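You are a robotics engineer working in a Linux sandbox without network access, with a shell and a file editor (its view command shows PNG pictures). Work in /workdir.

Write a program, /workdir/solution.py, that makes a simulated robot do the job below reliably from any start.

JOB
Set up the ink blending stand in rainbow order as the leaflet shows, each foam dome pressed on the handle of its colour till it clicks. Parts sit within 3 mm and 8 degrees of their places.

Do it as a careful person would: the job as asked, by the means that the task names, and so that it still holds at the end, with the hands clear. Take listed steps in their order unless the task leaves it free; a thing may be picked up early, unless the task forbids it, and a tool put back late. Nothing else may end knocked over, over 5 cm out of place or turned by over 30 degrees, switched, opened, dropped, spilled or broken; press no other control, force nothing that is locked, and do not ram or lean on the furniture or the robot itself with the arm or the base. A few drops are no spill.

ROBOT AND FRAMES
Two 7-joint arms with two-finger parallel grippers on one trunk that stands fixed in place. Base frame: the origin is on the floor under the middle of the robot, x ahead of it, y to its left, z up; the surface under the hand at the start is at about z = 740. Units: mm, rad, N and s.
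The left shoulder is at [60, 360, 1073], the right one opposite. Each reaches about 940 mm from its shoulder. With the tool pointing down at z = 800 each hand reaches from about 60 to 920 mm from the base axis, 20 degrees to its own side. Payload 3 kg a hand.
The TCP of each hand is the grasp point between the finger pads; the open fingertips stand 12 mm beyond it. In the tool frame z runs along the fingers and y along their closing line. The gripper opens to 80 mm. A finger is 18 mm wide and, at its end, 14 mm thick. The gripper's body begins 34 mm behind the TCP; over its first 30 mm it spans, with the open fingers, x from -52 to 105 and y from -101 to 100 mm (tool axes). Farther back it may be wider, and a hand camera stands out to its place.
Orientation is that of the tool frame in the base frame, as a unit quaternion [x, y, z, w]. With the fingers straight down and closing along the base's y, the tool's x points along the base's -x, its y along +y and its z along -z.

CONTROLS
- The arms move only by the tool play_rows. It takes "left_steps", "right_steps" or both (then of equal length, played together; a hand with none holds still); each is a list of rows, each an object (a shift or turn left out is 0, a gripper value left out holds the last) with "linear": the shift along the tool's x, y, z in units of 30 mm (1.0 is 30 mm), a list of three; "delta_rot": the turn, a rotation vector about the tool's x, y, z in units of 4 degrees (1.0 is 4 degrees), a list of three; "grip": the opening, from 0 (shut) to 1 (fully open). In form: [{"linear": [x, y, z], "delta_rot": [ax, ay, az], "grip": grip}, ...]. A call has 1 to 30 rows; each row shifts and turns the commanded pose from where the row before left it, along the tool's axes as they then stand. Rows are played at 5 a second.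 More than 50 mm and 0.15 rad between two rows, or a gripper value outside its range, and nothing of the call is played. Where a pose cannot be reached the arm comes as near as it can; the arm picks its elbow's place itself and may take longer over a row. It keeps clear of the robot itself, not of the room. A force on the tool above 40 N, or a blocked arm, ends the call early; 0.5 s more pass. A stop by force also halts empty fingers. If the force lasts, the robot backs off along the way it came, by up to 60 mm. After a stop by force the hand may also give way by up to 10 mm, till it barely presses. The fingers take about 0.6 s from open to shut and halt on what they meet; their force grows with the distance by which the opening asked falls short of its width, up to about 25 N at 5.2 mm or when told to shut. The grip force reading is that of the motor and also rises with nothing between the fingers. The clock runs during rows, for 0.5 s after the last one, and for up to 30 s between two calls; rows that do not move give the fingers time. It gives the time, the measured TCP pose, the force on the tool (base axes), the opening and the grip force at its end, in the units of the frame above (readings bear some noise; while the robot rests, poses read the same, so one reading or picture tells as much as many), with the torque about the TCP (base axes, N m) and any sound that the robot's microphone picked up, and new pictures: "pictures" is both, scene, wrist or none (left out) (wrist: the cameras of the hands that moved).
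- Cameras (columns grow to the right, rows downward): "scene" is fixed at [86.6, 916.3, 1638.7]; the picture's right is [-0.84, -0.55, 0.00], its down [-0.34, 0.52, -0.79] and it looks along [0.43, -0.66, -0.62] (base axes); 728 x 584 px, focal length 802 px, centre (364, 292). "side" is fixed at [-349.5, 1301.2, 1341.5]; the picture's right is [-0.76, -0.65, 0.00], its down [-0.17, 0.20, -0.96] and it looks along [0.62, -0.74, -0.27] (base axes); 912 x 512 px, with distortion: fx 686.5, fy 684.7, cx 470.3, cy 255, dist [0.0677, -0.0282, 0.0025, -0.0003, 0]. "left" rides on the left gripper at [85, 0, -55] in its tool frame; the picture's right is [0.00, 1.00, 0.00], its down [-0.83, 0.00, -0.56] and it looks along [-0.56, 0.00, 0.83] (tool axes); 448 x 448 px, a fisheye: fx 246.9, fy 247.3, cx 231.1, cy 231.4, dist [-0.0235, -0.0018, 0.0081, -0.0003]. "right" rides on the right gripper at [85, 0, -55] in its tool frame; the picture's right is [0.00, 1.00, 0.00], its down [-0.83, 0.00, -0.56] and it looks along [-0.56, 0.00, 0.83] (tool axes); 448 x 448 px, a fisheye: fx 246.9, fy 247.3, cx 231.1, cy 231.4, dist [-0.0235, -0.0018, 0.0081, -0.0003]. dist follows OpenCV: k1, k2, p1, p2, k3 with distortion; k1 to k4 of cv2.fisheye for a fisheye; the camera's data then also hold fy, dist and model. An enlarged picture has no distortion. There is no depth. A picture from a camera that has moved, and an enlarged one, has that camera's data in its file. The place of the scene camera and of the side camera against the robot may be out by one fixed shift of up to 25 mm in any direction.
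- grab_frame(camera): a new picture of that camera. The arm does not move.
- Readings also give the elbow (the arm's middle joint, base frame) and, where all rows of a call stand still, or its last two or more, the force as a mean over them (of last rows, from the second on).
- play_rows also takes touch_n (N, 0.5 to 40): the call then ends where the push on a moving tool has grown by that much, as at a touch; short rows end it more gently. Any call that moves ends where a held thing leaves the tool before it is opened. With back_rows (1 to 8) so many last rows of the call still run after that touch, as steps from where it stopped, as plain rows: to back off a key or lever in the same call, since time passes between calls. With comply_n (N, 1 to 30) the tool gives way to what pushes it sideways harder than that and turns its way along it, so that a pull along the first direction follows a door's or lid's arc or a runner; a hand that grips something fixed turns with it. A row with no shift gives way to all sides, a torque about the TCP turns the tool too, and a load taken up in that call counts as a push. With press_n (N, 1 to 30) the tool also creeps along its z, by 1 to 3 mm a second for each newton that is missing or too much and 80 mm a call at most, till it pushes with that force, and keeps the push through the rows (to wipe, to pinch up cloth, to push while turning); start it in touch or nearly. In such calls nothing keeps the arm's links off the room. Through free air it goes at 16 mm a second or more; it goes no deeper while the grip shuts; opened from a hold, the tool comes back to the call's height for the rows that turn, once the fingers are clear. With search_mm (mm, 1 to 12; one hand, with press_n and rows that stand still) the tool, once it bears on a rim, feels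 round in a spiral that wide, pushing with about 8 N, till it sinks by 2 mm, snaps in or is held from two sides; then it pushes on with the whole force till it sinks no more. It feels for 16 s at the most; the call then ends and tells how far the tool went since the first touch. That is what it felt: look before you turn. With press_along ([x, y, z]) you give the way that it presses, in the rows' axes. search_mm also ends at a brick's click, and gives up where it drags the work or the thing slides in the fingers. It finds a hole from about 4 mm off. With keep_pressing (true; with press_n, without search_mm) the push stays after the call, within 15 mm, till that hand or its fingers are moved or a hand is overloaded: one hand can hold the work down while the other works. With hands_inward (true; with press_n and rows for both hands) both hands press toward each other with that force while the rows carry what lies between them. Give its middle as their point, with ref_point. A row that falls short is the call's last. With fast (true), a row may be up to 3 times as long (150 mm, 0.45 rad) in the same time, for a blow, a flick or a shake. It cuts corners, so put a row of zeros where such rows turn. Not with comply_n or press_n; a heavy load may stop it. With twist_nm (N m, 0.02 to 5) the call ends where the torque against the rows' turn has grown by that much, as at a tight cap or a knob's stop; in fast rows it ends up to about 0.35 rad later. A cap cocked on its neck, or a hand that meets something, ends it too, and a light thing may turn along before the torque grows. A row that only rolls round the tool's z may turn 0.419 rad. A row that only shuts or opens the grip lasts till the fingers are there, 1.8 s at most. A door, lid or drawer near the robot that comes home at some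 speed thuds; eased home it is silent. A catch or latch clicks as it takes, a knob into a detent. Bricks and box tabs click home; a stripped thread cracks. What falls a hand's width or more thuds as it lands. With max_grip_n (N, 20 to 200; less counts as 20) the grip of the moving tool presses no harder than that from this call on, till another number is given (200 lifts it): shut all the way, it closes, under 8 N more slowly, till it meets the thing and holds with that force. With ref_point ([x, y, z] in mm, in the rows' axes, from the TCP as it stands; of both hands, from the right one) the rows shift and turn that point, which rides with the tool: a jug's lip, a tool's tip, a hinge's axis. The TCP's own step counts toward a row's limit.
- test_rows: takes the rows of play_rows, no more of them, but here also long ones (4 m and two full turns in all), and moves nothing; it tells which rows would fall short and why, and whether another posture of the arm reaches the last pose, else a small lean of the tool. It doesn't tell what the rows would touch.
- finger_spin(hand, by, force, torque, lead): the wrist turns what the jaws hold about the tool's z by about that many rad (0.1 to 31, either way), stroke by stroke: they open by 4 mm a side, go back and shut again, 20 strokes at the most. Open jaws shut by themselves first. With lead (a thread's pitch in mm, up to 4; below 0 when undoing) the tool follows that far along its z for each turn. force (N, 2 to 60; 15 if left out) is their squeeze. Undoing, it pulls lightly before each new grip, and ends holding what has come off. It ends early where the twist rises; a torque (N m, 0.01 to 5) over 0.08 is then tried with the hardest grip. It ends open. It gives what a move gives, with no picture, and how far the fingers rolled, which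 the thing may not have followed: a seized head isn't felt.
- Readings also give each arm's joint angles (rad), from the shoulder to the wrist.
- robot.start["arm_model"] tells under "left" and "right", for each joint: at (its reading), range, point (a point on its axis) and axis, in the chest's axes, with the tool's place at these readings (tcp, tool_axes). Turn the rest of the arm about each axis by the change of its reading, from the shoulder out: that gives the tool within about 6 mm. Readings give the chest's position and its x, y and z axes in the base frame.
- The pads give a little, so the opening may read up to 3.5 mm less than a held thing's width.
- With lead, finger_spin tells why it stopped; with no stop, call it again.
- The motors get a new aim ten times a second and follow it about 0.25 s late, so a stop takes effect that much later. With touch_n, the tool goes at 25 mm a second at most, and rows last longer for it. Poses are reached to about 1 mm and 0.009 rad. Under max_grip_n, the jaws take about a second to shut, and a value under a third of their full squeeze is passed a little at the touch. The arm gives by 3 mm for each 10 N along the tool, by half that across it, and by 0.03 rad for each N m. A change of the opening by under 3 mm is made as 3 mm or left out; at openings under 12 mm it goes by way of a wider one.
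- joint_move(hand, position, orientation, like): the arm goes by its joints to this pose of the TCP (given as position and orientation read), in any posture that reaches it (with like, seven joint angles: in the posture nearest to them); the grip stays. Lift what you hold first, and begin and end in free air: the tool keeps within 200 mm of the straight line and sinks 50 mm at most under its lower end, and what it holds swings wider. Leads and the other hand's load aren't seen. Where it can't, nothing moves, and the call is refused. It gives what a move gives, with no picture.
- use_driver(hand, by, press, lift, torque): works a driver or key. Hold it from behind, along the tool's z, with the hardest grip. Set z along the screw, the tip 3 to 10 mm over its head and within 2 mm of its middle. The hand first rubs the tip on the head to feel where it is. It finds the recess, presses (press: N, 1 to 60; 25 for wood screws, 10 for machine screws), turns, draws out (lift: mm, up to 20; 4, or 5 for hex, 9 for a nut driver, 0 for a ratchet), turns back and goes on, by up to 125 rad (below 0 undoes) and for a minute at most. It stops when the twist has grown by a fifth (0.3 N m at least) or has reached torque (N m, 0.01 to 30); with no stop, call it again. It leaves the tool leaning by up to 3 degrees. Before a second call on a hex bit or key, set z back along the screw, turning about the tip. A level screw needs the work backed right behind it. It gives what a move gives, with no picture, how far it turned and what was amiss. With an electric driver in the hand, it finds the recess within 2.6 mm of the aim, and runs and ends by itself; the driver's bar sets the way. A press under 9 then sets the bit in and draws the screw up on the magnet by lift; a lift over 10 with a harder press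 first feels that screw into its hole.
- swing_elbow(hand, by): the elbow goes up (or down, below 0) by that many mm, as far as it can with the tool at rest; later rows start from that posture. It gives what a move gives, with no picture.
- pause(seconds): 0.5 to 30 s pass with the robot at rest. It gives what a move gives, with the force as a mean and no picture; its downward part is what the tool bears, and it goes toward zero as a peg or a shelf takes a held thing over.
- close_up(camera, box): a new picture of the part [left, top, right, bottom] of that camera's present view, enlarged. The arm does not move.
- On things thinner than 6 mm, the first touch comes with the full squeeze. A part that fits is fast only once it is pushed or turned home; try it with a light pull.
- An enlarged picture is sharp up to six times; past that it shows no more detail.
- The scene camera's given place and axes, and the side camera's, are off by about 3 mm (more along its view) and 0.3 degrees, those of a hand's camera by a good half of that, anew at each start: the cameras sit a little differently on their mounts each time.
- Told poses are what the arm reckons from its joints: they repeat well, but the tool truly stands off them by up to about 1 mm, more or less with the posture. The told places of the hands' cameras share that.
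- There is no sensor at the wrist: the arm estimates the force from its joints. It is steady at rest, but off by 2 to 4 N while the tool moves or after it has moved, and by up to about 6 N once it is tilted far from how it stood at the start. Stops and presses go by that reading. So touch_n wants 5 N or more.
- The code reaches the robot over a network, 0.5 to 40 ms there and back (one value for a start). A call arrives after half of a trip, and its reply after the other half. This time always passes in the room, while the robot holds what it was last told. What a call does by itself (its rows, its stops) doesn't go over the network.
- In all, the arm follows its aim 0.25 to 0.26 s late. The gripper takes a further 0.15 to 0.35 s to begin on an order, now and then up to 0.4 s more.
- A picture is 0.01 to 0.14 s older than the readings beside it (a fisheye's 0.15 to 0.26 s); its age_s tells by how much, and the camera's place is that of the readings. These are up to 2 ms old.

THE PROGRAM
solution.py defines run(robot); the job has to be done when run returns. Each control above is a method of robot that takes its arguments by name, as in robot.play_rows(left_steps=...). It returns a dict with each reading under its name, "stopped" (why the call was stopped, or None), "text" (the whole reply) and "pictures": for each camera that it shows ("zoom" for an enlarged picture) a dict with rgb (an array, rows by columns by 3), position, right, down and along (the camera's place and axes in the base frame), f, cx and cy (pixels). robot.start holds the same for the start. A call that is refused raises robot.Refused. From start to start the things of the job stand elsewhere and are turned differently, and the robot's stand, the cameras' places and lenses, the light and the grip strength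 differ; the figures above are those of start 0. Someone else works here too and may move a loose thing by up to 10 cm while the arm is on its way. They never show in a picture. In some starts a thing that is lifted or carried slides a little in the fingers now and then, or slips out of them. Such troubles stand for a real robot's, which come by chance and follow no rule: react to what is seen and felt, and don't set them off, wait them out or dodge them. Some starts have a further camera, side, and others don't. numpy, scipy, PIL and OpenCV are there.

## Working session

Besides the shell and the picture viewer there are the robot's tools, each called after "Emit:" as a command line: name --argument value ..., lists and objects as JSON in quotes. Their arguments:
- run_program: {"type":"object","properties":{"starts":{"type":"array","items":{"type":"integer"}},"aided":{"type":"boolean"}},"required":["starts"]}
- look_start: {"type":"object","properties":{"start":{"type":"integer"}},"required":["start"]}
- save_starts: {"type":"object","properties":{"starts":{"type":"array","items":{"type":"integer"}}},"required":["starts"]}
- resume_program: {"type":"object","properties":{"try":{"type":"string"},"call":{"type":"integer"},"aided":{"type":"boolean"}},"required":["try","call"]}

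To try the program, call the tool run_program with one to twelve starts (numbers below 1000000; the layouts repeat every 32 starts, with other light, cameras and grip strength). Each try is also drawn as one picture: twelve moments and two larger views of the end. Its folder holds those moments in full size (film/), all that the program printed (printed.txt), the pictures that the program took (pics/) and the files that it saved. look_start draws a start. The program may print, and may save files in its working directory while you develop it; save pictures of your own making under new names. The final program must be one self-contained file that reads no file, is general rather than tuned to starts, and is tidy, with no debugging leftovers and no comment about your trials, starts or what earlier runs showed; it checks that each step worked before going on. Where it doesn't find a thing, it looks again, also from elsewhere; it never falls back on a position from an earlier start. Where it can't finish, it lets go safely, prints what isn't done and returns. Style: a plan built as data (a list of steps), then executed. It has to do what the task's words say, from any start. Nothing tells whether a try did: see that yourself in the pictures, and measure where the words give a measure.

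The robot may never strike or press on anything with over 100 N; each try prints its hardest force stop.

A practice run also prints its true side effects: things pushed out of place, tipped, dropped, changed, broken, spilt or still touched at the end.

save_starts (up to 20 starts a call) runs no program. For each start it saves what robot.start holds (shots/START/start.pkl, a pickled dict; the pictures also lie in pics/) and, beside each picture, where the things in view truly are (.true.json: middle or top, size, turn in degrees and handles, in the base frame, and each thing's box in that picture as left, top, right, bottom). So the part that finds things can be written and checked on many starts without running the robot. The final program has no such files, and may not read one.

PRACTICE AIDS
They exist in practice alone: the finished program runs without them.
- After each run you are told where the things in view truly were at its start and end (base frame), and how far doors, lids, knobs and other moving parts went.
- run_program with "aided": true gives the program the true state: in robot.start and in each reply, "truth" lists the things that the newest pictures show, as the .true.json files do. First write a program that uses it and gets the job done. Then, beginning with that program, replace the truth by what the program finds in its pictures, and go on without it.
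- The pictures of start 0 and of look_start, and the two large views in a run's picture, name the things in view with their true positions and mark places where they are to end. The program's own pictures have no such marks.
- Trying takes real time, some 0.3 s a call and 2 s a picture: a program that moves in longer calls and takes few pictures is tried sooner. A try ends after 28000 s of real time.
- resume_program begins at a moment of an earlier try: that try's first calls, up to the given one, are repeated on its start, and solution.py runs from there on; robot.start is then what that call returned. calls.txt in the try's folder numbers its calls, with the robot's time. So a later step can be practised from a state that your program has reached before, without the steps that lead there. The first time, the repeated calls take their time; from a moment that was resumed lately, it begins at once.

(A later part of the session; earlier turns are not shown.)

```bash
cd /workdir; ls runs; cut -c1-230 runs/008*/printed.txt
```

```text
002_start1
003_start1
004_start6
005_start0
006_start0
007_start0
008_start0
008_start3
go left [ 450  450 1050] err [-0.1 -0.1 -0.8] [ 0.11 -0.11  0.  ] stop None t 1.8 F [1.3, -0.8, -2.9] w 80.0 0.1 q [-0.052, -0.433, -0.168, 2.571, -0.08, 0.998, -0.161]
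 [ 100.  -50. -150.] 5 0 err [-0.2 -0.5  0.2] [-0.001, 1.0, 0.0, -0.002] [0.412, 0.377, 0.01, 2.149, -0.005, 0.62, 0.426] 3.3 [-1.4, 1.4, 1.0]
 [0. 0. 0.] 1 0 err [-0.5 -0.6  0.1] [0.0, 1.0, 0.0, -0.001] [0.414, 0.377, 0.01, 2.15, -0.007, 0.616, 0.428] 4.0 [-1.0, 2.1, 0.6]
 [0. 0. 0.] 1 0 err [-0.5 -0.6  0.2] [0.0, 1.0, 0.0, 0.0] [0.414, 0.375, 0.01, 2.15, -0.007, 0.616, 0.428] 4.7 [-1.0, 2.1, 0.6]
 [0. 0. 0.] 1 0 err [-0.5 -0.6  0.1] [0.0, 1.0, 0.0, -0.001] [0.414, 0.377, 0.01, 2.15, -0.007, 0.616, 0.428] 5.4 [-1.0, 2.1, 0.6]
 [0. 0. 0.] 1 0 err [-0.5 -0.6  0.1] [0.0, 1.0, 0.0, -0.001] [0.414, 0.375, 0.01, 2.15, -0.007, 0.616, 0.428] 6.2 [-1.1, 2.1, 0.6]
 [0. 0. 0.] 1 10 err [-0.5 -0.6  0.2] [0.0, 1.0, 0.0, -0.001] [0.414, 0.375, 0.01, 2.15, -0.007, 0.616, 0.428] 8.9 [-1.0, 2.1, 0.7]
 [0.25 0.   0.  ] 1 2 err [-0.8 -0.6  0.1] [0.0, 1.0, 0.0, -0.001] [0.414, 0.375, 0.01, 2.15, -0.007, 0.616, 0.428] 10.0 [-1.0, 2.0, 0.6]
 [0.25 0.   0.  ] 1 2 err [-0.2 -0.1  0.1] [0.0, 1.0, 0.0, -0.001] [0.414, 0.379, 0.01, 2.147, -0.007, 0.618, 0.429] 11.1 [-1.1, 0.6, 1.2]
 [0.25 0.   0.  ] 1 2 err [-0.5 -0.1  0.2] [0.0, 1.0, 0.0, -0.001] [0.414, 0.379, 0.01, 2.147, -0.007, 0.618, 0.429] 12.2 [-1.1, 0.5, 1.2]
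 [0.25 0.   0.  ] 1 2 err [-0.7 -0.1  0.1] [0.0, 1.0, 0.0, -0.001] [0.414, 0.379, 0.01, 2.147, -0.007, 0.618, 0.429] 13.3 [-1.2, 0.5, 1.2]
 [0.25 0.   0.  ] 1 2 err [-1.  -0.1  0.1] [0.0, 1.0, 0.0, -0.001] [0.414, 0.379, 0.01, 2.147, -0.007, 0.618, 0.429] 14.4 [-1.1, 0.5, 1.2]
 [0.25 0.   0.  ] 1 2 err [-1.2 -0.1  0.1] [0.0, 1.0, 0.0, -0.001] [0.414, 0.379, 0.01, 2.147, -0.007, 0.618, 0.429] 15.5 [-1.1, 0.5, 1.2]
 [0.25 0.   0.  ] 1 2 err [-1.5 -0.1  0.1] [0.0, 1.0, 0.0, -0.001] [0.414, 0.379, 0.01, 2.147, -0.007, 0.618, 0.429] 16.6 [-1.2, 0.5, 1.2]
 [0.25 0.   0.  ] 1 2 err [-0.4 -0.2  0.2] [0.0, 1.0, 0.0, -0.001] [0.414, 0.38, 0.01, 2.143, -0.007, 0.62, 0.428] 17.8 [-0.8, 0.1, -0.4]
 [0.   0.25 0.  ] 1 2 err [-0.4 -0.5  0.2] [0.0, 1.0, 0.0, -0.001] [0.414, 0.38, 0.01, 2.143, -0.007, 0.62, 0.428] 18.9 [-0.8, 0.0, -0.3]
 [0.   0.25 0.  ] 1 2 err [-0.4 -0.7  0.3] [0.0, 1.0, 0.0, -0.001] [0.414, 0.38, 0.01, 2.143, -0.007, 0.62, 0.428] 20.0 [-0.8, 0.1, -0.4]
 [0.   0.25 0.  ] 1 2 err [-0.8 -0.2  0.4] [0.0, 1.0, 0.0, 0.0] [0.414, 0.38, 0.01, 2.143, -0.007, 0.62, 0.429] 21.1 [-0.9, 0.3, -0.1]
 [0.   0.25 0.  ] 1 2 err [-0.8 -0.5  0.3] [0.0, 1.0, 0.0, -0.001] [0.414, 0.38, 0.01, 2.143, -0.007, 0.62, 0.429] 22.2 [-0.9, 0.2, 0.0]
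 [0.   0.25 0.  ] 1 2 err [-0.8 -0.8  0.3] [0.0, 1.0, 0.0, -0.001] [0.414, 0.38, 0.01, 2.143, -0.007, 0.62, 0.429] 23.3 [-0.9, 0.2, 0.0]
 [0.   0.25 0.  ] 1 2 err [-0.8 -1.   0.3] [0.0, 1.0, 0.0, -0.001] [0.414, 0.38, 0.01, 2.143, -0.007, 0.62, 0.429] 24.4 [-0.9, 0.2, -0.1]
 [0.   0.25 0.  ] 1 2 err [-0.8 -1.2  0.3] [0.0, 1.0, 0.0, -0.001] [0.414, 0.38, 0.01, 2.143, -0.007, 0.62, 0.429] 25.5 [-0.9, 0.2, 0.0]
 [0.   0.25 0.  ] 1 2 err [-0.8 -1.5  0.3] [0.0, 1.0, 0.0, -0.001] [0.414, 0.38, 0.01, 2.143, -0.007, 0.62, 0.429] 26.6 [-0.9, 0.2, -0.1]
 [ 0.    0.   -0.25] 1 2 err [-0.8 -1.5  0.5] [0.0, 1.0, 0.0, -0.001] [0.414, 0.38, 0.01, 2.143, -0.007, 0.62, 0.429] 27.8 [-0.9, 0.2, -0.1]
 [ 0.    0.   -0.25] 1 2 err [-0.5 -1.   0.5] [0.0, 1.0, 0.0, 0.0] [0.415, 0.382, 0.01, 2.142, -0.007, 0.62, 0.429] 28.9 [-1.9, 0.8, 0.4]
 [ 0.    0.   -0.25] 1 2 err [-0.8 -0.8  0.5] [0.0, 1.0, 0.0, -0.001] [0.415, 0.382, 0.01, 2.142, -0.007, 0.62, 0.429] 30.0 [-1.8, 0.9, 0.3]
 [ 0.    0.   -0.25] 1 2 err [-0.8 -0.8  0.8] [0.0, 1.0, 0.0, -0.001] [0.415, 0.382, 0.01, 2.142, -0.007, 0.62, 0.429] 31.1 [-1.8, 0.8, 0.3]
 [ 0.    0.   -0.25] 1 2 err [-0.5 -1.   0.2] [0.0, 1.0, 0.0, -0.001] [0.415, 0.384, 0.01, 2.142, -0.007, 0.616, 0.429] 32.2 [-2.3, 0.7, 0.8]
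 [ 0.    0.   -0.25] 1 2 err [-0.5 -1.   0.5] [0.0, 1.0, 0.0, -0.001] [0.415, 0.384, 0.01, 2.142, -0.007, 0.616, 0.429] 33.3 [-2.3, 0.7, 0.8]
 [ 0.    0.   -0.25] 1 2 err [-0.5 -1.   0.8] [0.0, 1.0, 0.0, -0.001] [0.415, 0.384, 0.01, 2.142, -0.007, 0.616, 0.429] 34.4 [-2.3, 0.7, 0.8]
 [ 0.    0.   -0.25] 1 2 err [-0.5 -1.   1. ] [0.0, 1.0, 0.0, -0.001] [0.415, 0.384, 0.01, 2.142, -0.007, 0.616, 0.429] 35.5 [-2.3, 0.7, 0.8]
 [-0.25  0.    0.  ] 1 2 err [-0.2 -1.   1. ] [0.0, 1.0, 0.0, -0.001] [0.415, 0.384, 0.01, 2.142, -0.007, 0.616, 0.429] 36.6 [-2.3, 0.7, 0.8]
 [-0.25  0.    0.  ] 1 2 err [ 0. -1.  1.] [0.0, 1.0, 0.0, -0.001] [0.415, 0.384, 0.01, 2.142, -0.007, 0.616, 0.429] 37.8 [-2.3, 0.7, 0.8]
 [-0.25  0.    0.  ] 1 2 err [-0.5 -0.7  0.7] [0.0, 1.0, 0.0, -0.001] [0.415, 0.384, 0.01, 2.143, -0.007, 0.616, 0.429] 38.9 [-0.1, 1.8, -0.6]
 [-0.25  0.    0.  ] 1 2 err [-0.3 -0.7  0.7] [0.0, 1.0, 0.0, -0.001] [0.415, 0.384, 0.01, 2.143, -0.007, 0.616, 0.429] 40.0 [-0.1, 1.8, -0.6]
 [ 0.  0. -3.] 1 2 err [-0.1 -0.8  0.8] [0.0, 1.0, 0.0, 0.0] [0.415, 0.389, 0.01, 2.143, -0.007, 0.609, 0.431] 41.1 [-1.3, 0.6, 1.0]
 [ 0.  0. -3.] 1 2 err [-0.4 -0.8  0.8] [0.0, 1.0, 0.0, -0.001] [0.415, 0.396, 0.01, 2.143, -0.007, 0.604, 0.431] 42.2 [0.5, 0.4, 0.7]
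 [ 0.  0. -3.] 1 2 err [-0.4 -0.9  0.5] [0.0, 1.0, 0.0, -0.001] [0.415, 0.403, 0.01, 2.143, -0.007, 0.597, 0.431] 43.3 [-0.2, 0.7, 1.3]
 [ 0.  0. -3.] 1 2 err [-0.2 -0.9  0.6] [0.0, 1.0, 0.0, -0.001] [0.415, 0.41, 0.01, 2.143, -0.007, 0.59, 0.431] 44.4 [-1.2, 0.3, 0.7]
 [ 0.  0. -3.] 1 2 err [-0.2 -1.   0.4] [0.0, 1.0, 0.0, 0.0] [0.415, 0.415, 0.01, 2.142, -0.009, 0.585, 0.431] 45.5 [-1.4, 0.4, 1.7]
 [ 0.  0. -3.] 1 2 err [-0.5 -0.9  0.5] [0.0, 1.0, 0.0, 0.0] [0.415, 0.422, 0.01, 2.142, -0.009, 0.579, 0.431] 46.7 [-1.0, 0.0, 0.4]
 [ 0.  0. -3.] 1 2 err [-0.2 -0.9  0.4] [0.0, 1.0, 0.0, -0.001] [0.415, 0.429, 0.01, 2.142, -0.009, 0.572, 0.431] 47.8 [-1.6, -0.5, 0.5]
 [ 0.  0. -3.] 1 2 err [-0.4 -0.9  0.5] [0.0, 1.0, 0.0, -0.001] [0.415, 0.436, 0.01, 2.14, -0.009, 0.567, 0.431] 48.9 [-0.9, 0.2, -0.2]
 [ 0.  0. 40.] 2 0 err [-0.7 -1.2 -0.1] [0.0, 1.0, 0.0, -0.001] [0.414, 0.351, 0.012, 2.145, -0.007, 0.648, 0.431] 49.8 [0.2, 0.2, -0.3]
 [0. 0. 0.] 1 0 err [-0.6 -1.   0.1] [0.0, 1.0, 0.0, -0.001] [0.414, 0.351, 0.012, 2.143, -0.007, 0.648, 0.431] 50.5 [-0.7, 0.4, 0.3]
 [  0.   0. -40.] 2 2 err [-0.5 -0.7  0.8] [0.0, 1.0, 0.0, 0.0] [0.414, 0.435, 0.012, 2.142, -0.01, 0.567, 0.433] 51.8 [1.3, 0.4, 0.4]
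 [0. 0. 0.] 1 0 err [-0.6 -0.7  0.9] [0.0, 1.0, 0.0, 0.0] [0.414, 0.435, 0.012, 2.142, -0.01, 0.567, 0.433] 52.5 [1.2, 0.4, 0.4]
 [ 0.  0. 40.] 2 0 err [-0.4 -0.8  0.3] [0.0, 1.0, 0.0, 0.0] [0.412, 0.351, 0.014, 2.145, -0.009, 0.648, 0.431] 53.5 [-1.0, -0.2, -0.5]
 [0. 0. 0.] 1 0 err [-0.4 -0.8  0.3] [0.0, 1.0, 0.0, -0.001] [0.412, 0.351, 0.014, 2.143, -0.009, 0.648, 0.431] 54.2 [-1.2, -0.3, -0.2]
 [  0.   0. -40.] 2 2 err [-0.6 -0.7  0.4] [-0.001, 1.0, 0.0, 0.0] [0.412, 0.435, 0.014, 2.142, -0.01, 0.565, 0.433] 55.5 [-1.2, 2.9, 0.6]
 [0. 0. 0.] 1 0 err [-0.7 -0.7  0.5] [-0.001, 1.0, 0.0, 0.0] [0.412, 0.435, 0.014, 2.142, -0.01, 0.565, 0.433] 56.2 [-1.2, 2.8, 0.6]
 [ 0.  0. 40.] 2 0 err [-1.1 -0.5  0.2] [0.0, 1.0, 0.0, -0.001] [0.41, 0.351, 0.017, 2.145, -0.01, 0.648, 0.433] 57.1 [-1.8, 0.6, -0.9]
 [0. 0. 0.] 1 0 err [-0.8 -0.4  0.7] [0.0, 1.0, 0.0, 0.0] [0.41, 0.351, 0.017, 2.143, -0.009, 0.649, 0.433] 57.8 [-1.1, 0.2, -0.8]
 [  0.   0. -40.] 2 2 err [-0.7 -0.5  0.4] [-0.001, 1.0, 0.0, 0.0] [0.41, 0.435, 0.016, 2.142, -0.012, 0.565, 0.435] 59.1 [0.4, 0.2, 0.7]
 [0. 0. 0.] 1 0 err [-0.7 -0.5  0.5] [-0.001, 1.0, 0.0, 0.0] [0.41, 0.435, 0.016, 2.142, -0.012, 0.567, 0.435] 59.8 [0.4, 0.2, 0.7]
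 [ 0.  0. 20.] 2 2 err [-0.6 -0.4  0.3] [0.0, 1.0, 0.0, 0.0] [0.41, 0.393, 0.017, 2.143, -0.012, 0.606, 0.435] 61.1 [-1.7, 0.9, -0.6]
touch [  0.   0. -20.] 10 2 err [-0.6 -0.2  0.1] [0.0, 1.0, 0.0, -0.001] [0.41, 0.436, 0.017, 2.14, -0.014, 0.567, 0.436] 64.1 [0.0, 1.7, 1.2]
 [ 0.  0. 20.] 2 2 err [-0.9 -0.5  0.5] [0.0, 1.0, 0.0, -0.001] [0.408, 0.391, 0.017, 2.145, -0.012, 0.607, 0.435] 65.4 [-0.5, 1.1, 0.0]
touch [  0.   0. -20.] 10 2 err [-0.8 -0.7  0.7] [0.0, 1.0, 0.0, -0.001] [0.408, 0.435, 0.017, 2.142, -0.014, 0.567, 0.436] 68.3 [-0.8, 0.0, -0.7]
 [ 0.  0. 20.] 2 2 err [-0.9 -0.4  0.6] [0.0, 1.0, 0.0, -0.001] [0.408, 0.391, 0.019, 2.145, -0.012, 0.607, 0.435] 69.6 [0.2, -0.1, 1.0]
touch [  0.   0. -20.] 10 2 err [-0.7 -0.2  1. ] [0.0, 1.0, 0.0, -0.001] [0.408, 0.435, 0.019, 2.14, -0.014, 0.567, 0.436] 72.5 [-1.1, -0.1, 0.0]
 [100.   0.   0.] 3 2 err [-0.8 -1.   0.2] [-0.001, 1.0, 0.0, -0.001] [0.356, 0.651, 0.009, 1.758, -0.009, 0.735, 0.368] 74.0 [-0.3, 0.9, 1.7]
 [  0. 100.   0.] 3 2 err [-0.8 -0.5  0.7] [0.0, 1.0, 0.0, -0.001] [0.476, 0.766, 0.024, 1.546, -0.024, 0.831, 0.51] 75.5 [-0.6, 0.1, 0.2]
 [-100. -100.    0.] 4 2 err [-0.9 -1.1  0.2] [0.0, 1.0, 0.0, 0.0] [0.407, 0.435, 0.019, 2.143, -0.016, 0.565, 0.436] 77.3 [0.3, 2.4, 0.6]
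 [100.   0.   0.] 3 2 err [-1.1 -1.   0.1] [-0.001, 1.0, 0.0, -0.001] [0.354, 0.649, 0.01, 1.759, -0.01, 0.735, 0.368] 78.8 [-1.5, 0.7, 0.9]
 [  0. 100.   0.] 3 2 err [-0.7 -1.   0.5] [0.0, 1.0, 0.0, -0.001] [0.475, 0.766, 0.026, 1.548, -0.024, 0.829, 0.51] 80.3 [-0.3, 1.3, 1.5]
 [-100. -100.    0.] 4 2 err [-1.1 -0.7  0.8] [0.0, 1.0, 0.0, 0.0] [0.405, 0.435, 0.021, 2.143, -0.016, 0.565, 0.438] 82.0 [-0.6, 0.7, 2.2]
 [100.   0.   0.] 3 2 err [-1.  -0.6  0.3] [0.0, 1.0, 0.0, -0.001] [0.354, 0.651, 0.012, 1.758, -0.01, 0.735, 0.37] 83.5 [-1.0, 0.3, 0.1]
 [  0. 100.   0.] 3 2 err [-1.3 -0.7  0.3] [0.0, 1.0, 0.0, -0.001] [0.475, 0.766, 0.026, 1.548, -0.026, 0.829, 0.511] 85.0 [-0.4, 0.5, -0.1]
 [-100. -100.    0.] 4 2 err [-0.6 -1.   0.4] [0.0, 1.0, 0.0, 0.0] [0.403, 0.435, 0.021, 2.142, -0.017, 0.565, 0.436] 86.7 [-0.1, -0.2, 0.9]
[-0.5 -0.9  0.3]
go left [ 450  450 1050] err [-0.2 -0.8 -0.4] [ 0.11 -0.11  0.23] stop None t 1.4 F [0.8, 0.3, -0.5] w 80.0 0.0 q [-0.122, -0.431, -0.099, 2.569, -0.047, 1.0, -0.19]
 [ 100.  -50. -150.] 5 0 err [-0.5 -0.6  0.1] [-0.001, 1.0, 0.0, -0.001] [0.422, 0.442, 0.016, 2.124, -0.01, 0.578, 0.443] 2.9 [0.3, -0.6, -1.0]
 [0. 0. 0.] 1 0 err [-0.7 -0.5  0.1] [-0.001, 1.0, 0.0, 0.001] [0.424, 0.44, 0.014, 2.128, -0.012, 0.574, 0.447] 3.6 [0.5, -1.0, -1.5]
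 [0. 0. 0.] 1 0 err [-0.6 -0.5  0.2] [-0.001, 1.0, 0.0, 0.001] [0.424, 0.44, 0.016, 2.128, -0.012, 0.574, 0.447] 4.4 [0.3, -1.2, -1.5]
 [0. 0. 0.] 1 0 err [-0.7 -0.5  0.1] [-0.001, 1.0, 0.0, 0.001] [0.424, 0.44, 0.016, 2.128, -0.012, 0.574, 0.447] 5.1 [0.3, -1.2, -1.5]
 [0. 0. 0.] 1 0 err [-0.6 -0.5  0.2] [-0.001, 1.0, 0.0, 0.001] [0.424, 0.44, 0.016, 2.128, -0.012, 0.574, 0.447] 5.8 [0.2, -1.1, -1.7]
 [0. 0. 0.] 1 10 err [-0.7 -0.5  0.2] [-0.001, 1.0, 0.0, 0.001] [0.424, 0.44, 0.016, 2.128, -0.012, 0.574, 0.447] 8.5 [0.4, -1.0, -1.5]
 [0.25 0.   0.  ] 1 2 err [0.2 0.4 0.1] [-0.001, 1.0, 0.0, 0.001] [0.424, 0.442, 0.016, 2.122, -0.012, 0.576, 0.447] 9.7 [0.1, -1.3, -1.6]
 [0.25 0.   0.  ] 1 2 err [0.  0.4 0.2] [-0.001, 1.0, 0.0, 0.001] [0.424, 0.442, 0.016, 2.122, -0.012, 0.576, 0.447] 10.8 [0.3, -1.2, -1.6]
 [0.25 0.   0.  ] 1 2 err [-0.2  0.4  0.2] [-0.001, 1.0, 0.0, 0.001] [0.424, 0.442, 0.016, 2.122, -0.012, 0.576, 0.447] 11.9 [0.0, -1.2, -1.6]
 [0.25 0.   0.  ] 1 2 err [-0.5  0.4  0.1] [-0.001, 1.0, 0.0, 0.001] [0.424, 0.442, 0.016, 2.122, -0.012, 0.576, 0.447] 13.0 [0.2, -1.3, -1.8]
 [0.25 0.   0.  ] 1 2 err [-0.8  0.4  0.1] [-0.001, 1.0, 0.0, 0.001] [0.424, 0.442, 0.016, 2.122, -0.012, 0.576, 0.447] 14.1 [0.1, -1.3, -1.8]
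 [0.25 0.   0.  ] 1 2 err [-1.   0.4  0.1] [-0.001, 1.0, 0.0, 0.001] [0.424, 0.442, 0.016, 2.122, -0.012, 0.576, 0.447] 15.3 [0.2, -1.4, -1.5]
 [0.25 0.   0.  ] 1 2 err [-0.8  0.3  0.4] [-0.001, 1.0, 0.0, 0.001] [0.424, 0.443, 0.016, 2.121, -0.012, 0.578, 0.445] 16.4 [0.0, -0.4, -1.5]
 [0.25 0.   0.  ] 1 2 err [-0.9  0.3  0.5] [-0.001, 1.0, 0.0, 0.001] [0.424, 0.443, 0.016, 2.121, -0.012, 0.578, 0.445] 17.5 [0.0, -0.4, -1.5]
 [0.   0.25 0.  ] 1 2 err [-0.9  0.1  0.5] [-0.001, 1.0, 0.0, 0.001] [0.424, 0.443, 0.016, 2.121, -0.012, 0.578, 0.445] 18.6 [0.1, -0.5, -1.4]
 [0.   0.25 0.  ] 1 2 err [-0.9 -0.2  0.5] [-0.001, 1.0, 0.0, 0.001] [0.424, 0.443, 0.016, 2.121, -0.012, 0.578, 0.445] 19.8 [0.2, -0.3, -1.6]
 [0.   0.25 0.  ] 1 2 err [-0.9 -0.4  0.5] [-0.001, 1.0, 0.0, 0.001] [0.424, 0.443, 0.016, 2.121, -0.012, 0.578, 0.445] 20.9 [-0.1, -0.5, -1.6]
 [0.   0.25 0.  ] 1 2 err [-0.9 -0.7  0.5] [-0.001, 1.0, 0.0, 0.001] [0.424, 0.443, 0.016, 2.121, -0.012, 0.578, 0.445] 22.0 [0.2, -0.4, -1.4]
 [0.   0.25 0.  ] 1 2 err [-0.4 -0.5  0.7] [-0.001, 1.0, 0.0, 0.001] [0.424, 0.443, 0.016, 2.119, -0.012, 0.579, 0.447] 23.1 [-0.2, -0.2, -2.4]
 [0.   0.25 0.  ] 1 2 err [-0.4 -0.8  0.7] [-0.001, 1.0, 0.0, 0.001] [0.424, 0.443, 0.016, 2.119, -0.012, 0.579, 0.447] 24.2 [-0.2, 0.0, -2.3]
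 [0.   0.25 0.  ] 1 2 err [-0.4 -1.   0.7] [-0.001, 1.0, 0.0, 0.001] [0.424, 0.443, 0.016, 2.119, -0.012, 0.579, 0.447] 25.4 [-0.1, -0.1, -2.2]
 [0.   0.25 0.  ] 1 2 err [-1.2 -0.2  0.7] [-0.001, 1.0, 0.0, 0.001] [0.426, 0.443, 0.016, 2.119, -0.012, 0.578, 0.449] 26.5 [0.4, -0.8, -2.2]
 [ 0.    0.   -0.25] 1 2 err [-1.2 -0.3  1. ] [-0.001, 1.0, 0.0, 0.001] [0.426, 0.443, 0.016, 2.119, -0.012, 0.578, 0.449] 27.6 [0.3, -0.7, -2.2]
 [ 0.    0.   -0.25] 1 2 err [-1.1 -0.5  0. ] [-0.001, 1.0, 0.0, 0.001] [0.426, 0.445, 0.016, 2.119, -0.012, 0.576, 0.449] 28.7 [0.8, -0.6, -2.7]
 [ 0.    0.   -0.25] 1 2 err [-1.1 -0.5  0.4] [-0.001, 1.0, 0.0, 0.001] [0.426, 0.445, 0.016, 2.119, -0.012, 0.576, 0.449] 29.9 [0.7, -0.6, -2.7]
 [ 0.    0.   -0.25] 1 2 err [-1.1 -0.5  0.6] [-0.001, 1.0, 0.0, 0.001] [0.426, 0.445, 0.016, 2.119, -0.012, 0.576, 0.449] 31.0 [0.7, -0.8, -2.7]
 [ 0.    0.   -0.25] 1 2 err [-1.1 -0.5  0.9] [-0.001, 1.0, 0.0, 0.001] [0.426, 0.445, 0.016, 2.119, -0.012, 0.576, 0.449] 32.1 [0.8, -0.6, -2.7]
 [ 0.    0.   -0.25] 1 2 err [-1.1 -0.5  1.1] [-0.001, 1.0, 0.0, 0.001] [0.426, 0.445, 0.016, 2.119, -0.012, 0.576, 0.449] 33.2 [0.8, -0.5, -2.8]
 [ 0.    0.   -0.25] 1 2 err [-1.2 -0.3  0.5] [-0.001, 1.0, 0.0, 0.001] [0.426, 0.449, 0.016, 2.119, -0.012, 0.574, 0.449] 34.4 [0.5, -0.8, -2.3]
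 [ 0.    0.   -0.25] 1 2 err [-1.2 -0.3  0.7] [-0.001, 1.0, 0.0, 0.001] [0.426, 0.449, 0.016, 2.119, -0.012, 0.574, 0.449] 35.5 [0.7, -0.7, -2.3]
 [-0.25  0.    0.  ] 1 2 err [-0.9 -0.3  0.7] [-0.001, 1.0, 0.0, 0.001] [0.426, 0.449, 0.016, 2.119, -0.012, 0.574, 0.449] 36.6 [0.6, -0.6, -2.2]
 [-0.25  0.    0.  ] 1 2 err [-0.7 -0.3  0.7] [-0.001, 1.0, 0.0, 0.001] [0.426, 0.449, 0.016, 2.119, -0.012, 0.574, 0.449] 37.7 [0.4, -0.8, -2.3]
 [-0.25  0.    0.  ] 1 2 err [-0.4 -0.3  0.7] [-0.001, 1.0, 0.0, 0.001] [0.426, 0.449, 0.016, 2.119, -0.012, 0.574, 0.449] 38.8 [0.3, -0.8, -2.3]
 [-0.25  0.    0.  ] 1 2 err [-0.2 -0.3  0.6] [-0.001, 1.0, 0.0, 0.001] [0.426, 0.449, 0.016, 2.119, -0.012, 0.574, 0.449] 40.0 [0.6, -0.6, -2.3]
 [ 0.  0. -3.] 1 2 err [ 0.  -0.4  1.1] [-0.001, 1.0, 0.0, 0.001] [0.426, 0.454, 0.016, 2.117, -0.012, 0.569, 0.449] 41.1 [0.9, -0.8, -2.0]
 [ 0.  0. -3.] 1 2 err [ 0.  -0.4  0.5] [-0.001, 1.0, 0.0, 0.001] [0.426, 0.461, 0.016, 2.117, -0.012, 0.562, 0.449] 42.2 [0.5, -0.9, -2.8]
 [ 0.  0. -3.] 1 2 err [ 0.1 -0.5  0.4] [-0.001, 1.0, 0.0, 0.001] [0.426, 0.468, 0.016, 2.115, -0.012, 0.557, 0.449] 43.3 [0.7, -0.8, -1.0]
 [ 0.  0. -3.] 1 2 err [ 0.  -0.4  0.6] [-0.001, 1.0, 0.0, 0.001] [0.426, 0.475, 0.016, 2.115, -0.014, 0.552, 0.449] 44.5 [0.4, -0.7, -1.0]
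 [ 0.  0. -3.] 1 2 err [ 0.2 -0.5  1.1] [-0.001, 1.0, 0.0, 0.001] [0.426, 0.48, 0.014, 2.114, -0.014, 0.546, 0.449] 45.6 [0.8, -0.3, -0.7]
 [ 0.  0. -3.] 1 2 err [ 0.2 -0.5  1.1] [-0.001, 1.0, 0.0, 0.001] [0.426, 0.487, 0.014, 2.114, -0.014, 0.541, 0.449] 46.7 [-0.1, -1.3, -1.9]
 [ 0.  0. -3.] 1 2 err [-0.1 -0.6  0.6] [-0.001, 1.0, 0.0, 0.001] [0.426, 0.494, 0.014, 2.112, -0.014, 0.534, 0.449] 47.8 [-0.7, -0.5, -2.1]
 [ 0.  0. -3.] 1 2 err [ 0.  -0.6  0.7] [-0.001, 1.0, 0.0, 0.001] [0.426, 0.501, 0.014, 2.11, -0.014, 0.529, 0.449] 48.9 [-2.0, 0.0, -2.4]
 [ 0.  0. 40.] 2 0 err [-0.4 -0.6 -0.1] [-0.001, 1.0, 0.0, 0.0] [0.424, 0.414, 0.017, 2.124, -0.012, 0.604, 0.449] 49.9 [1.9, 0.4, -2.0]
 [0. 0. 0.] 1 0 err [-0.2 -0.4  0.4] [-0.001, 1.0, 0.0, 0.001] [0.424, 0.414, 0.017, 2.122, -0.012, 0.606, 0.449] 50.6 [1.4, 0.1, -1.3]
 [  0.   0. -40.] 2 2 err [-0.1 -0.5  0.3] [-0.001, 1.0, 0.0, 0.001] [0.424, 0.503, 0.016, 2.11, -0.016, 0.527, 0.45] 51.9 [0.3, -0.5, -0.7]
 [0. 0. 0.] 1 0 err [-0.2 -0.5  0.4] [-0.001, 1.0, 0.0, 0.001] [0.424, 0.501, 0.016, 2.11, -0.016, 0.529, 0.45] 52.6 [0.1, -0.5, -0.8]
 [ 0.  0. 40.] 2 0 err [-0.8 -0.7  0.7] [-0.001, 1.0, 0.0, 0.0] [0.422, 0.412, 0.019, 2.124, -0.014, 0.606, 0.449] 53.5 [0.0, -0.4, -1.5]
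 [0. 0. 0.] 1 0 err [-0.5 -0.5  0.7] [-0.001, 1.0, 0.0, 0.001] [0.422, 0.412, 0.019, 2.122, -0.012, 0.606, 0.449] 54.3 [-0.3, -0.2, -1.4]
 [  0.   0. -40.] 2 2 err [ 0.  -0.5  0.7] [-0.001, 1.0, 0.0, 0.001] [0.424, 0.501, 0.017, 2.11, -0.016, 0.529, 0.452] 55.6 [-0.5, 0.5, -1.1]
 [0. 0. 0.] 1 0 err [ 0.  -0.5  0.8] [-0.001, 1.0, 0.0, 0.001] [0.424, 0.501, 0.017, 2.11, -0.016, 0.529, 0.452] 56.3 [-0.4, 0.5, -1.0]
 [ 0.  0. 40.] 2 0 err [-0.7 -0.5  0.9] [-0.001, 1.0, 0.0, 0.0] [0.422, 0.412, 0.019, 2.124, -0.014, 0.606, 0.45] 57.2 [1.9, -0.8, -0.9]
 [0. 0. 0.] 1 0 err [-0.4 -0.4  1. ] [-0.001, 1.0, 0.0, 0.001] [0.422, 0.412, 0.019, 2.122, -0.014, 0.606, 0.45] 58.0 [1.8, -0.5, -0.8]
 [  0.   0. -40.] 2 2 err [-0.3 -0.6  0.4] [-0.001, 1.0, 0.0, 0.001] [0.422, 0.501, 0.017, 2.112, -0.017, 0.527, 0.452] 59.3 [0.4, 0.6, -1.7]
 [0. 0. 0.] 1 0 err [-0.4 -0.6  0.5] [-0.001, 1.0, 0.0, 0.001] [0.422, 0.501, 0.017, 2.112, -0.017, 0.529, 0.452] 60.0 [0.2, 0.4, -1.7]
 [ 0.  0. 20.] 2 2 err [-0.4 -0.6  0.7] [-0.001, 1.0, 0.0, 0.001] [0.421, 0.456, 0.019, 2.119, -0.016, 0.565, 0.45] 61.3 [0.7, 0.2, -0.7]
touch [  0.   0. -20.] 10 2 err [-0.5 -0.4  1. ] [-0.001, 1.0, 0.0, 0.001] [0.422, 0.499, 0.019, 2.112, -0.017, 0.529, 0.452] 64.2 [0.8, -1.5, -0.4]
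 [ 0.  0. 20.] 2 2 err [-0.8 -0.6  0.9] [-0.001, 1.0, 0.0, 0.001] [0.421, 0.454, 0.021, 2.121, -0.016, 0.565, 0.452] 65.6 [0.8, 0.4, -1.7]
touch [  0.   0. -20.] 10 2 err [-0.2 -0.5  0.8] [-0.001, 1.0, 0.0, 0.001] [0.421, 0.501, 0.019, 2.112, -0.017, 0.529, 0.452] 68.5 [0.9, -0.7, -1.4]
 [ 0.  0. 20.] 2 2 err [-0.6 -0.3  0.8] [-0.001, 1.0, 0.0, 0.001] [0.421, 0.456, 0.021, 2.119, -0.017, 0.565, 0.452] 69.8 [1.6, 0.1, -1.4]
touch [  0.   0. -20.] 10 2 err [-0.5 -0.3  0.8] [-0.001, 1.0, 0.0, 0.001] [0.421, 0.499, 0.019, 2.112, -0.019, 0.529, 0.454] 72.7 [1.0, -0.6, -0.8]
 [100.   0.   0.] 3 2 err [-0.5 -0.3  1. ] [-0.001, 1.0, 0.0, 0.0] [0.367, 0.709, 0.012, 1.724, -0.012, 0.707, 0.384] 74.3 [0.6, -1.2, -1.5]
 [  0. 100.   0.] 3 2 err [-0.4 -0.4  1.2] [-0.001, 1.0, 0.0, 0.001] [0.489, 0.827, 0.024, 1.503, -0.026, 0.81, 0.522] 75.8 [0.9, -0.3, -2.0]
 [-100. -100.    0.] 4 2 err [-0.4 -0.4  0.7] [-0.001, 1.0, 0.0, 0.001] [0.421, 0.501, 0.021, 2.112, -0.019, 0.527, 0.454] 77.5 [1.3, -2.1, -2.8]
 [100.   0.   0.] 3 2 err [-0.8 -1.   0.4] [-0.001, 1.0, 0.0, 0.0] [0.365, 0.707, 0.014, 1.728, -0.014, 0.705, 0.384] 79.0 [-0.9, 0.8, -0.8]
 [  0. 100.   0.] 3 2 err [-0.9 -0.6  0.6] [-0.001, 1.0, 0.0, 0.001] [0.487, 0.827, 0.026, 1.506, -0.026, 0.808, 0.522] 80.6 [-0.8, 0.0, -2.3]
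 [-100. -100.    0.] 4 2 err [-1.1 -0.5  0.6] [-0.001, 1.0, 0.0, 0.001] [0.419, 0.499, 0.023, 2.114, -0.021, 0.527, 0.456] 82.3 [0.3, -0.6, -0.6]
 [100.   0.   0.] 3 2 err [-0.8 -0.7  0.4] [-0.001, 1.0, 0.0, 0.0] [0.363, 0.709, 0.016, 1.726, -0.016, 0.707, 0.386] 83.8 [1.1, 0.1, -2.7]
 [  0. 100.   0.] 3 2 err [-1.6 -0.8  0.8] [-0.001, 1.0, 0.0, 0.001] [0.487, 0.826, 0.026, 1.508, -0.028, 0.808, 0.524] 85.3 [1.2, -0.9, -3.3]
 [-100. -100.    0.] 4 2 err [-0.5 -0.9  1.1] [-0.001, 1.0, 0.0, 0.001] [0.417, 0.499, 0.023, 2.114, -0.021, 0.529, 0.454] 87.0 [1.9, -0.7, -0.5]
[-0.5 -0.8  1.1]
```

```bash
cd /workdir; ls; ls dev runs shots; cat dev/probe_base.py; cat dev/cam.py; cat dev/mont.py
```

```text
dev
pics
runs
shots
solution.py
start0
dev:
cam.py
mont.py
probe_base.py

runs:
002_start1
003_start1
004_start6
005_start0
006_start0
007_start0
008_start0
008_start3

shots:
0
1
10
11
12
13
14
15
2
3
4
5
6
7
8
9
import numpy as np, time, pickle
from scipy.spatial.transform import Rotation as Rot
DOWN=np.diag([-1.,1,-1])
def Rz(a): return Rot.from_euler('z',a,degrees=True).as_matrix()
def Ry(a): return Rot.from_euler('y',a,degrees=True).as_matrix()
def Rx(a): return Rot.from_euler('x',a,degrees=True).as_matrix()
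class B:
    def __init__(s,robot): s.r=robot; s.last=dict(robot.start)
    def pose(s,h): return np.array(s.last[h+'_position']),Rot.from_quat(s.last[h+'_orientation']).as_matrix()
    def call(s,name,show=False,**k):
        t=time.time()
        r=getattr(s.r,name)(**k)
        s.last.update({a:b for a,b in r.items()})
        if show: print(name,'->',r['text'],'\n')
        return r
    def rows(s,h,p,R,step=40,ang=0.13,grip=None,n=None):
        p0,R0=s.pose(h); p=np.array(p,float)
        rv=Rot.from_matrix(R0.T@R).as_rotvec()
        n=n or max(1,int(np.ceil(max(np.linalg.norm(p-p0)/step,np.linalg.norm(rv)/ang))))
        out=[]
        for i in range(n):
            Ri=R0@Rot.from_rotvec(rv*i/n).as_matrix()
            row={'linear':(Ri.T@(p-p0)/n/30).tolist(),'delta_rot':(np.degrees(rv)/n/4).tolist()}
            if grip is not None: row['grip']=grip
            out.append(row)
        return out
    def go(s,h,p,R,step=40,grip=None,n=None,show=False,**k):
        rows=s.rows(h,p,R,step=step,grip=grip,n=n)
        for i in range(0,len(rows),30):
            r=s.call('play_rows',show=show,**{h+'_steps':rows[i:i+30]},**k)
        p1,R1=s.pose(h)
        print('go',h,np.round(p,1),'err',np.round(p1-p,1),np.round(np.degrees(Rot.from_matrix(R.T@R1).as_rotvec()),2),'stop',r['stopped'],'t',r['time'],'F',r.get(h+'_wrist_force'),'w',r.get(h+'_width'),r.get(h+'_grasp_force'),'q',r.get(h+'_joint angles'))
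        return r
    def grip(s,h,g,show=False,**k):
        r=s.call('play_rows',show=show,**{h+'_steps':[{'grip':g}]},**k)
        print('grip',g,r.get(h+'_width'),r.get(h+'_grasp_force'),r['time'],r.get(h+'_wrist_force'))
        return r
    def zoom(s,c,box): return s.call('close_up',camera=c,box=box)
def box(b,cam,X,half):
    p=b.cams[cam]; R=np.array([p['right'],p['down'],p['along']]); c=R@(np.array(X,float)-p['position'])
    if p.get('model')=='fisheye':
        r=np.hypot(c[0],c[1]);th=np.arctan2(r,c[2]);s=th*(1-0.0235*th*th)/r
    else: s=1/c[2]
    u,v=p['f']*c[0]*s+p['cx'],p['f']*c[1]*s+p['cy']
    H,W=p['rgb'].shape[:2]
    return [max(0,u-half),max(0,v-half*H/W),min(W,u+half),min(H,v+half*H/W)]
def extra(r):
    return {k:v for k,v in r.items() if not any(k.startswith(x) for x in('left_','right_','chest','truth','pictures','text','left joints','right joints'))}
import json,cv2,numpy as np,glob
def load(run,name):
    d=glob.glob('/workdir/runs/%s*'%run)[0] if not run.startswith('/') else run
    f=glob.glob(d+'/pics/%s*.png'%name)[0]
    p=json.load(open(f[:-4]+'.json'))
    p['rgb']=cv2.imread(f)[...,::-1].copy()
    for k in ('position','right','down','along'): p[k]=np.array(p[k])
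    return p
def proj(p,X):
    R=np.array([p['right'],p['down'],p['along']])
    c=(np.asarray(X,float)-p['position'])@R.T
    fy=p.get('fy',p['f'])
    if p.get('model')=='fisheye':
        r=np.hypot(c[...,0],c[...,1])+1e-12;th=np.arctan2(r,c[...,2]);k=p['dist'];t2=th*th
        s=th*(1+t2*(k[0]+t2*(k[1]+t2*(k[2]+t2*k[3]))))/r
        x,y=c[...,0]*s,c[...,1]*s
    else:
        x,y=c[...,0]/c[...,2],c[...,1]/c[...,2]
        if p.get('model')=='radial':
            k1,k2,p1,p2,k3=p['dist'];r2=x*x+y*y;s=1+r2*(k1+r2*(k2+r2*k3))
            x,y=x*s+2*p1*x*y+p2*(r2+2*x*x),y*s+p1*(r2+2*y*y)+2*p2*x*y
    return np.stack([p['f']*x+p['cx'],fy*y+p['cy']],-1)
def ortho(p,o,ex,ey,xr,yr,res=0.25,grid=10,gamma=1):
    xs=np.arange(xr[0],xr[1],res);ys=np.arange(yr[1],yr[0],-res)
    X=np.array(o,float)+xs[None,:,None]*np.array(ex,float)+ys[:,None,None]*np.array(ey,float)
    uv=proj(p,X).astype(np.float32)
    im=cv2.remap(p['rgb'][...,::-1].copy(),uv[...,0]-.5,uv[...,1]-.5,cv2.INTER_CUBIC)
    im=(255*(im/255.)**gamma).astype(np.uint8)
    if grid:
        ov=im.copy()
        for x in np.arange(np.ceil(xr[0]/grid)*grid,xr[1],grid):
            u=int(round((x-xr[0])/res));cv2.line(ov,(u,0),(u,len(ys)),(255,255,0),1);cv2.putText(im,'%d'%x,(u+1,10),0,.35,(0,0,255));cv2.putText(ov,'%d'%x,(u+1,10),0,.35,(0,0,255))
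        for y in np.arange(np.ceil(yr[0]/grid)*grid,yr[1],grid):
            v=int(round((yr[1]-y)/res));cv2.line(ov,(0,v),(len(xs),v),(255,255,0),1);cv2.putText(im,'%d'%y,(0,v-1),0,.35,(0,0,255));cv2.putText(ov,'%d'%y,(0,v-1),0,.35,(0,0,255))
        im=cv2.addWeighted(im,.7,ov,.3,0)
    return im
import sys,cv2,numpy as np,os,glob
def mont(files,out,cols=4,size=None):
    ims=[]
    for f in files:
        im=cv2.imread(f) if isinstance(f,str) else f
        if size: 
            s=size/max(im.shape[:2]); im=cv2.resize(im,None,fx=s,fy=s,interpolation=cv2.INTER_AREA if s<1 else cv2.INTER_CUBIC)
        im=im.copy()
        if isinstance(f,str): cv2.putText(im,os.path.basename(f)[:-4],(4,14),0,.45,(0,0,255),1)
        ims.append(im)
    H=max(i.shape[0] for i in ims);W=max(i.shape[1] for i in ims)
    rows=(len(ims)+cols-1)//cols
    M=np.zeros((H*rows,W*min(cols,len(ims)),3),np.uint8)
    for k,i in enumerate(ims): M[k//cols*H:k//cols*H+i.shape[0],k%cols*W:k%cols*W+i.shape[1]]=i
    cv2.imwrite(out,M)
if __name__=='__main__':
    # mont.py run cols size names...
    d=glob.glob('/workdir/runs/%s*'%sys.argv[1])[0]
    fs=[]
    for n in sys.argv[4:]: fs+=sorted(glob.glob(d+'/pics/%s*.png'%n))+sorted(glob.glob(d+'/%s*.png'%n))
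    mont(fs,'/workdir/pics/z.png',int(sys.argv[2]),int(sys.argv[3]) or None)
```

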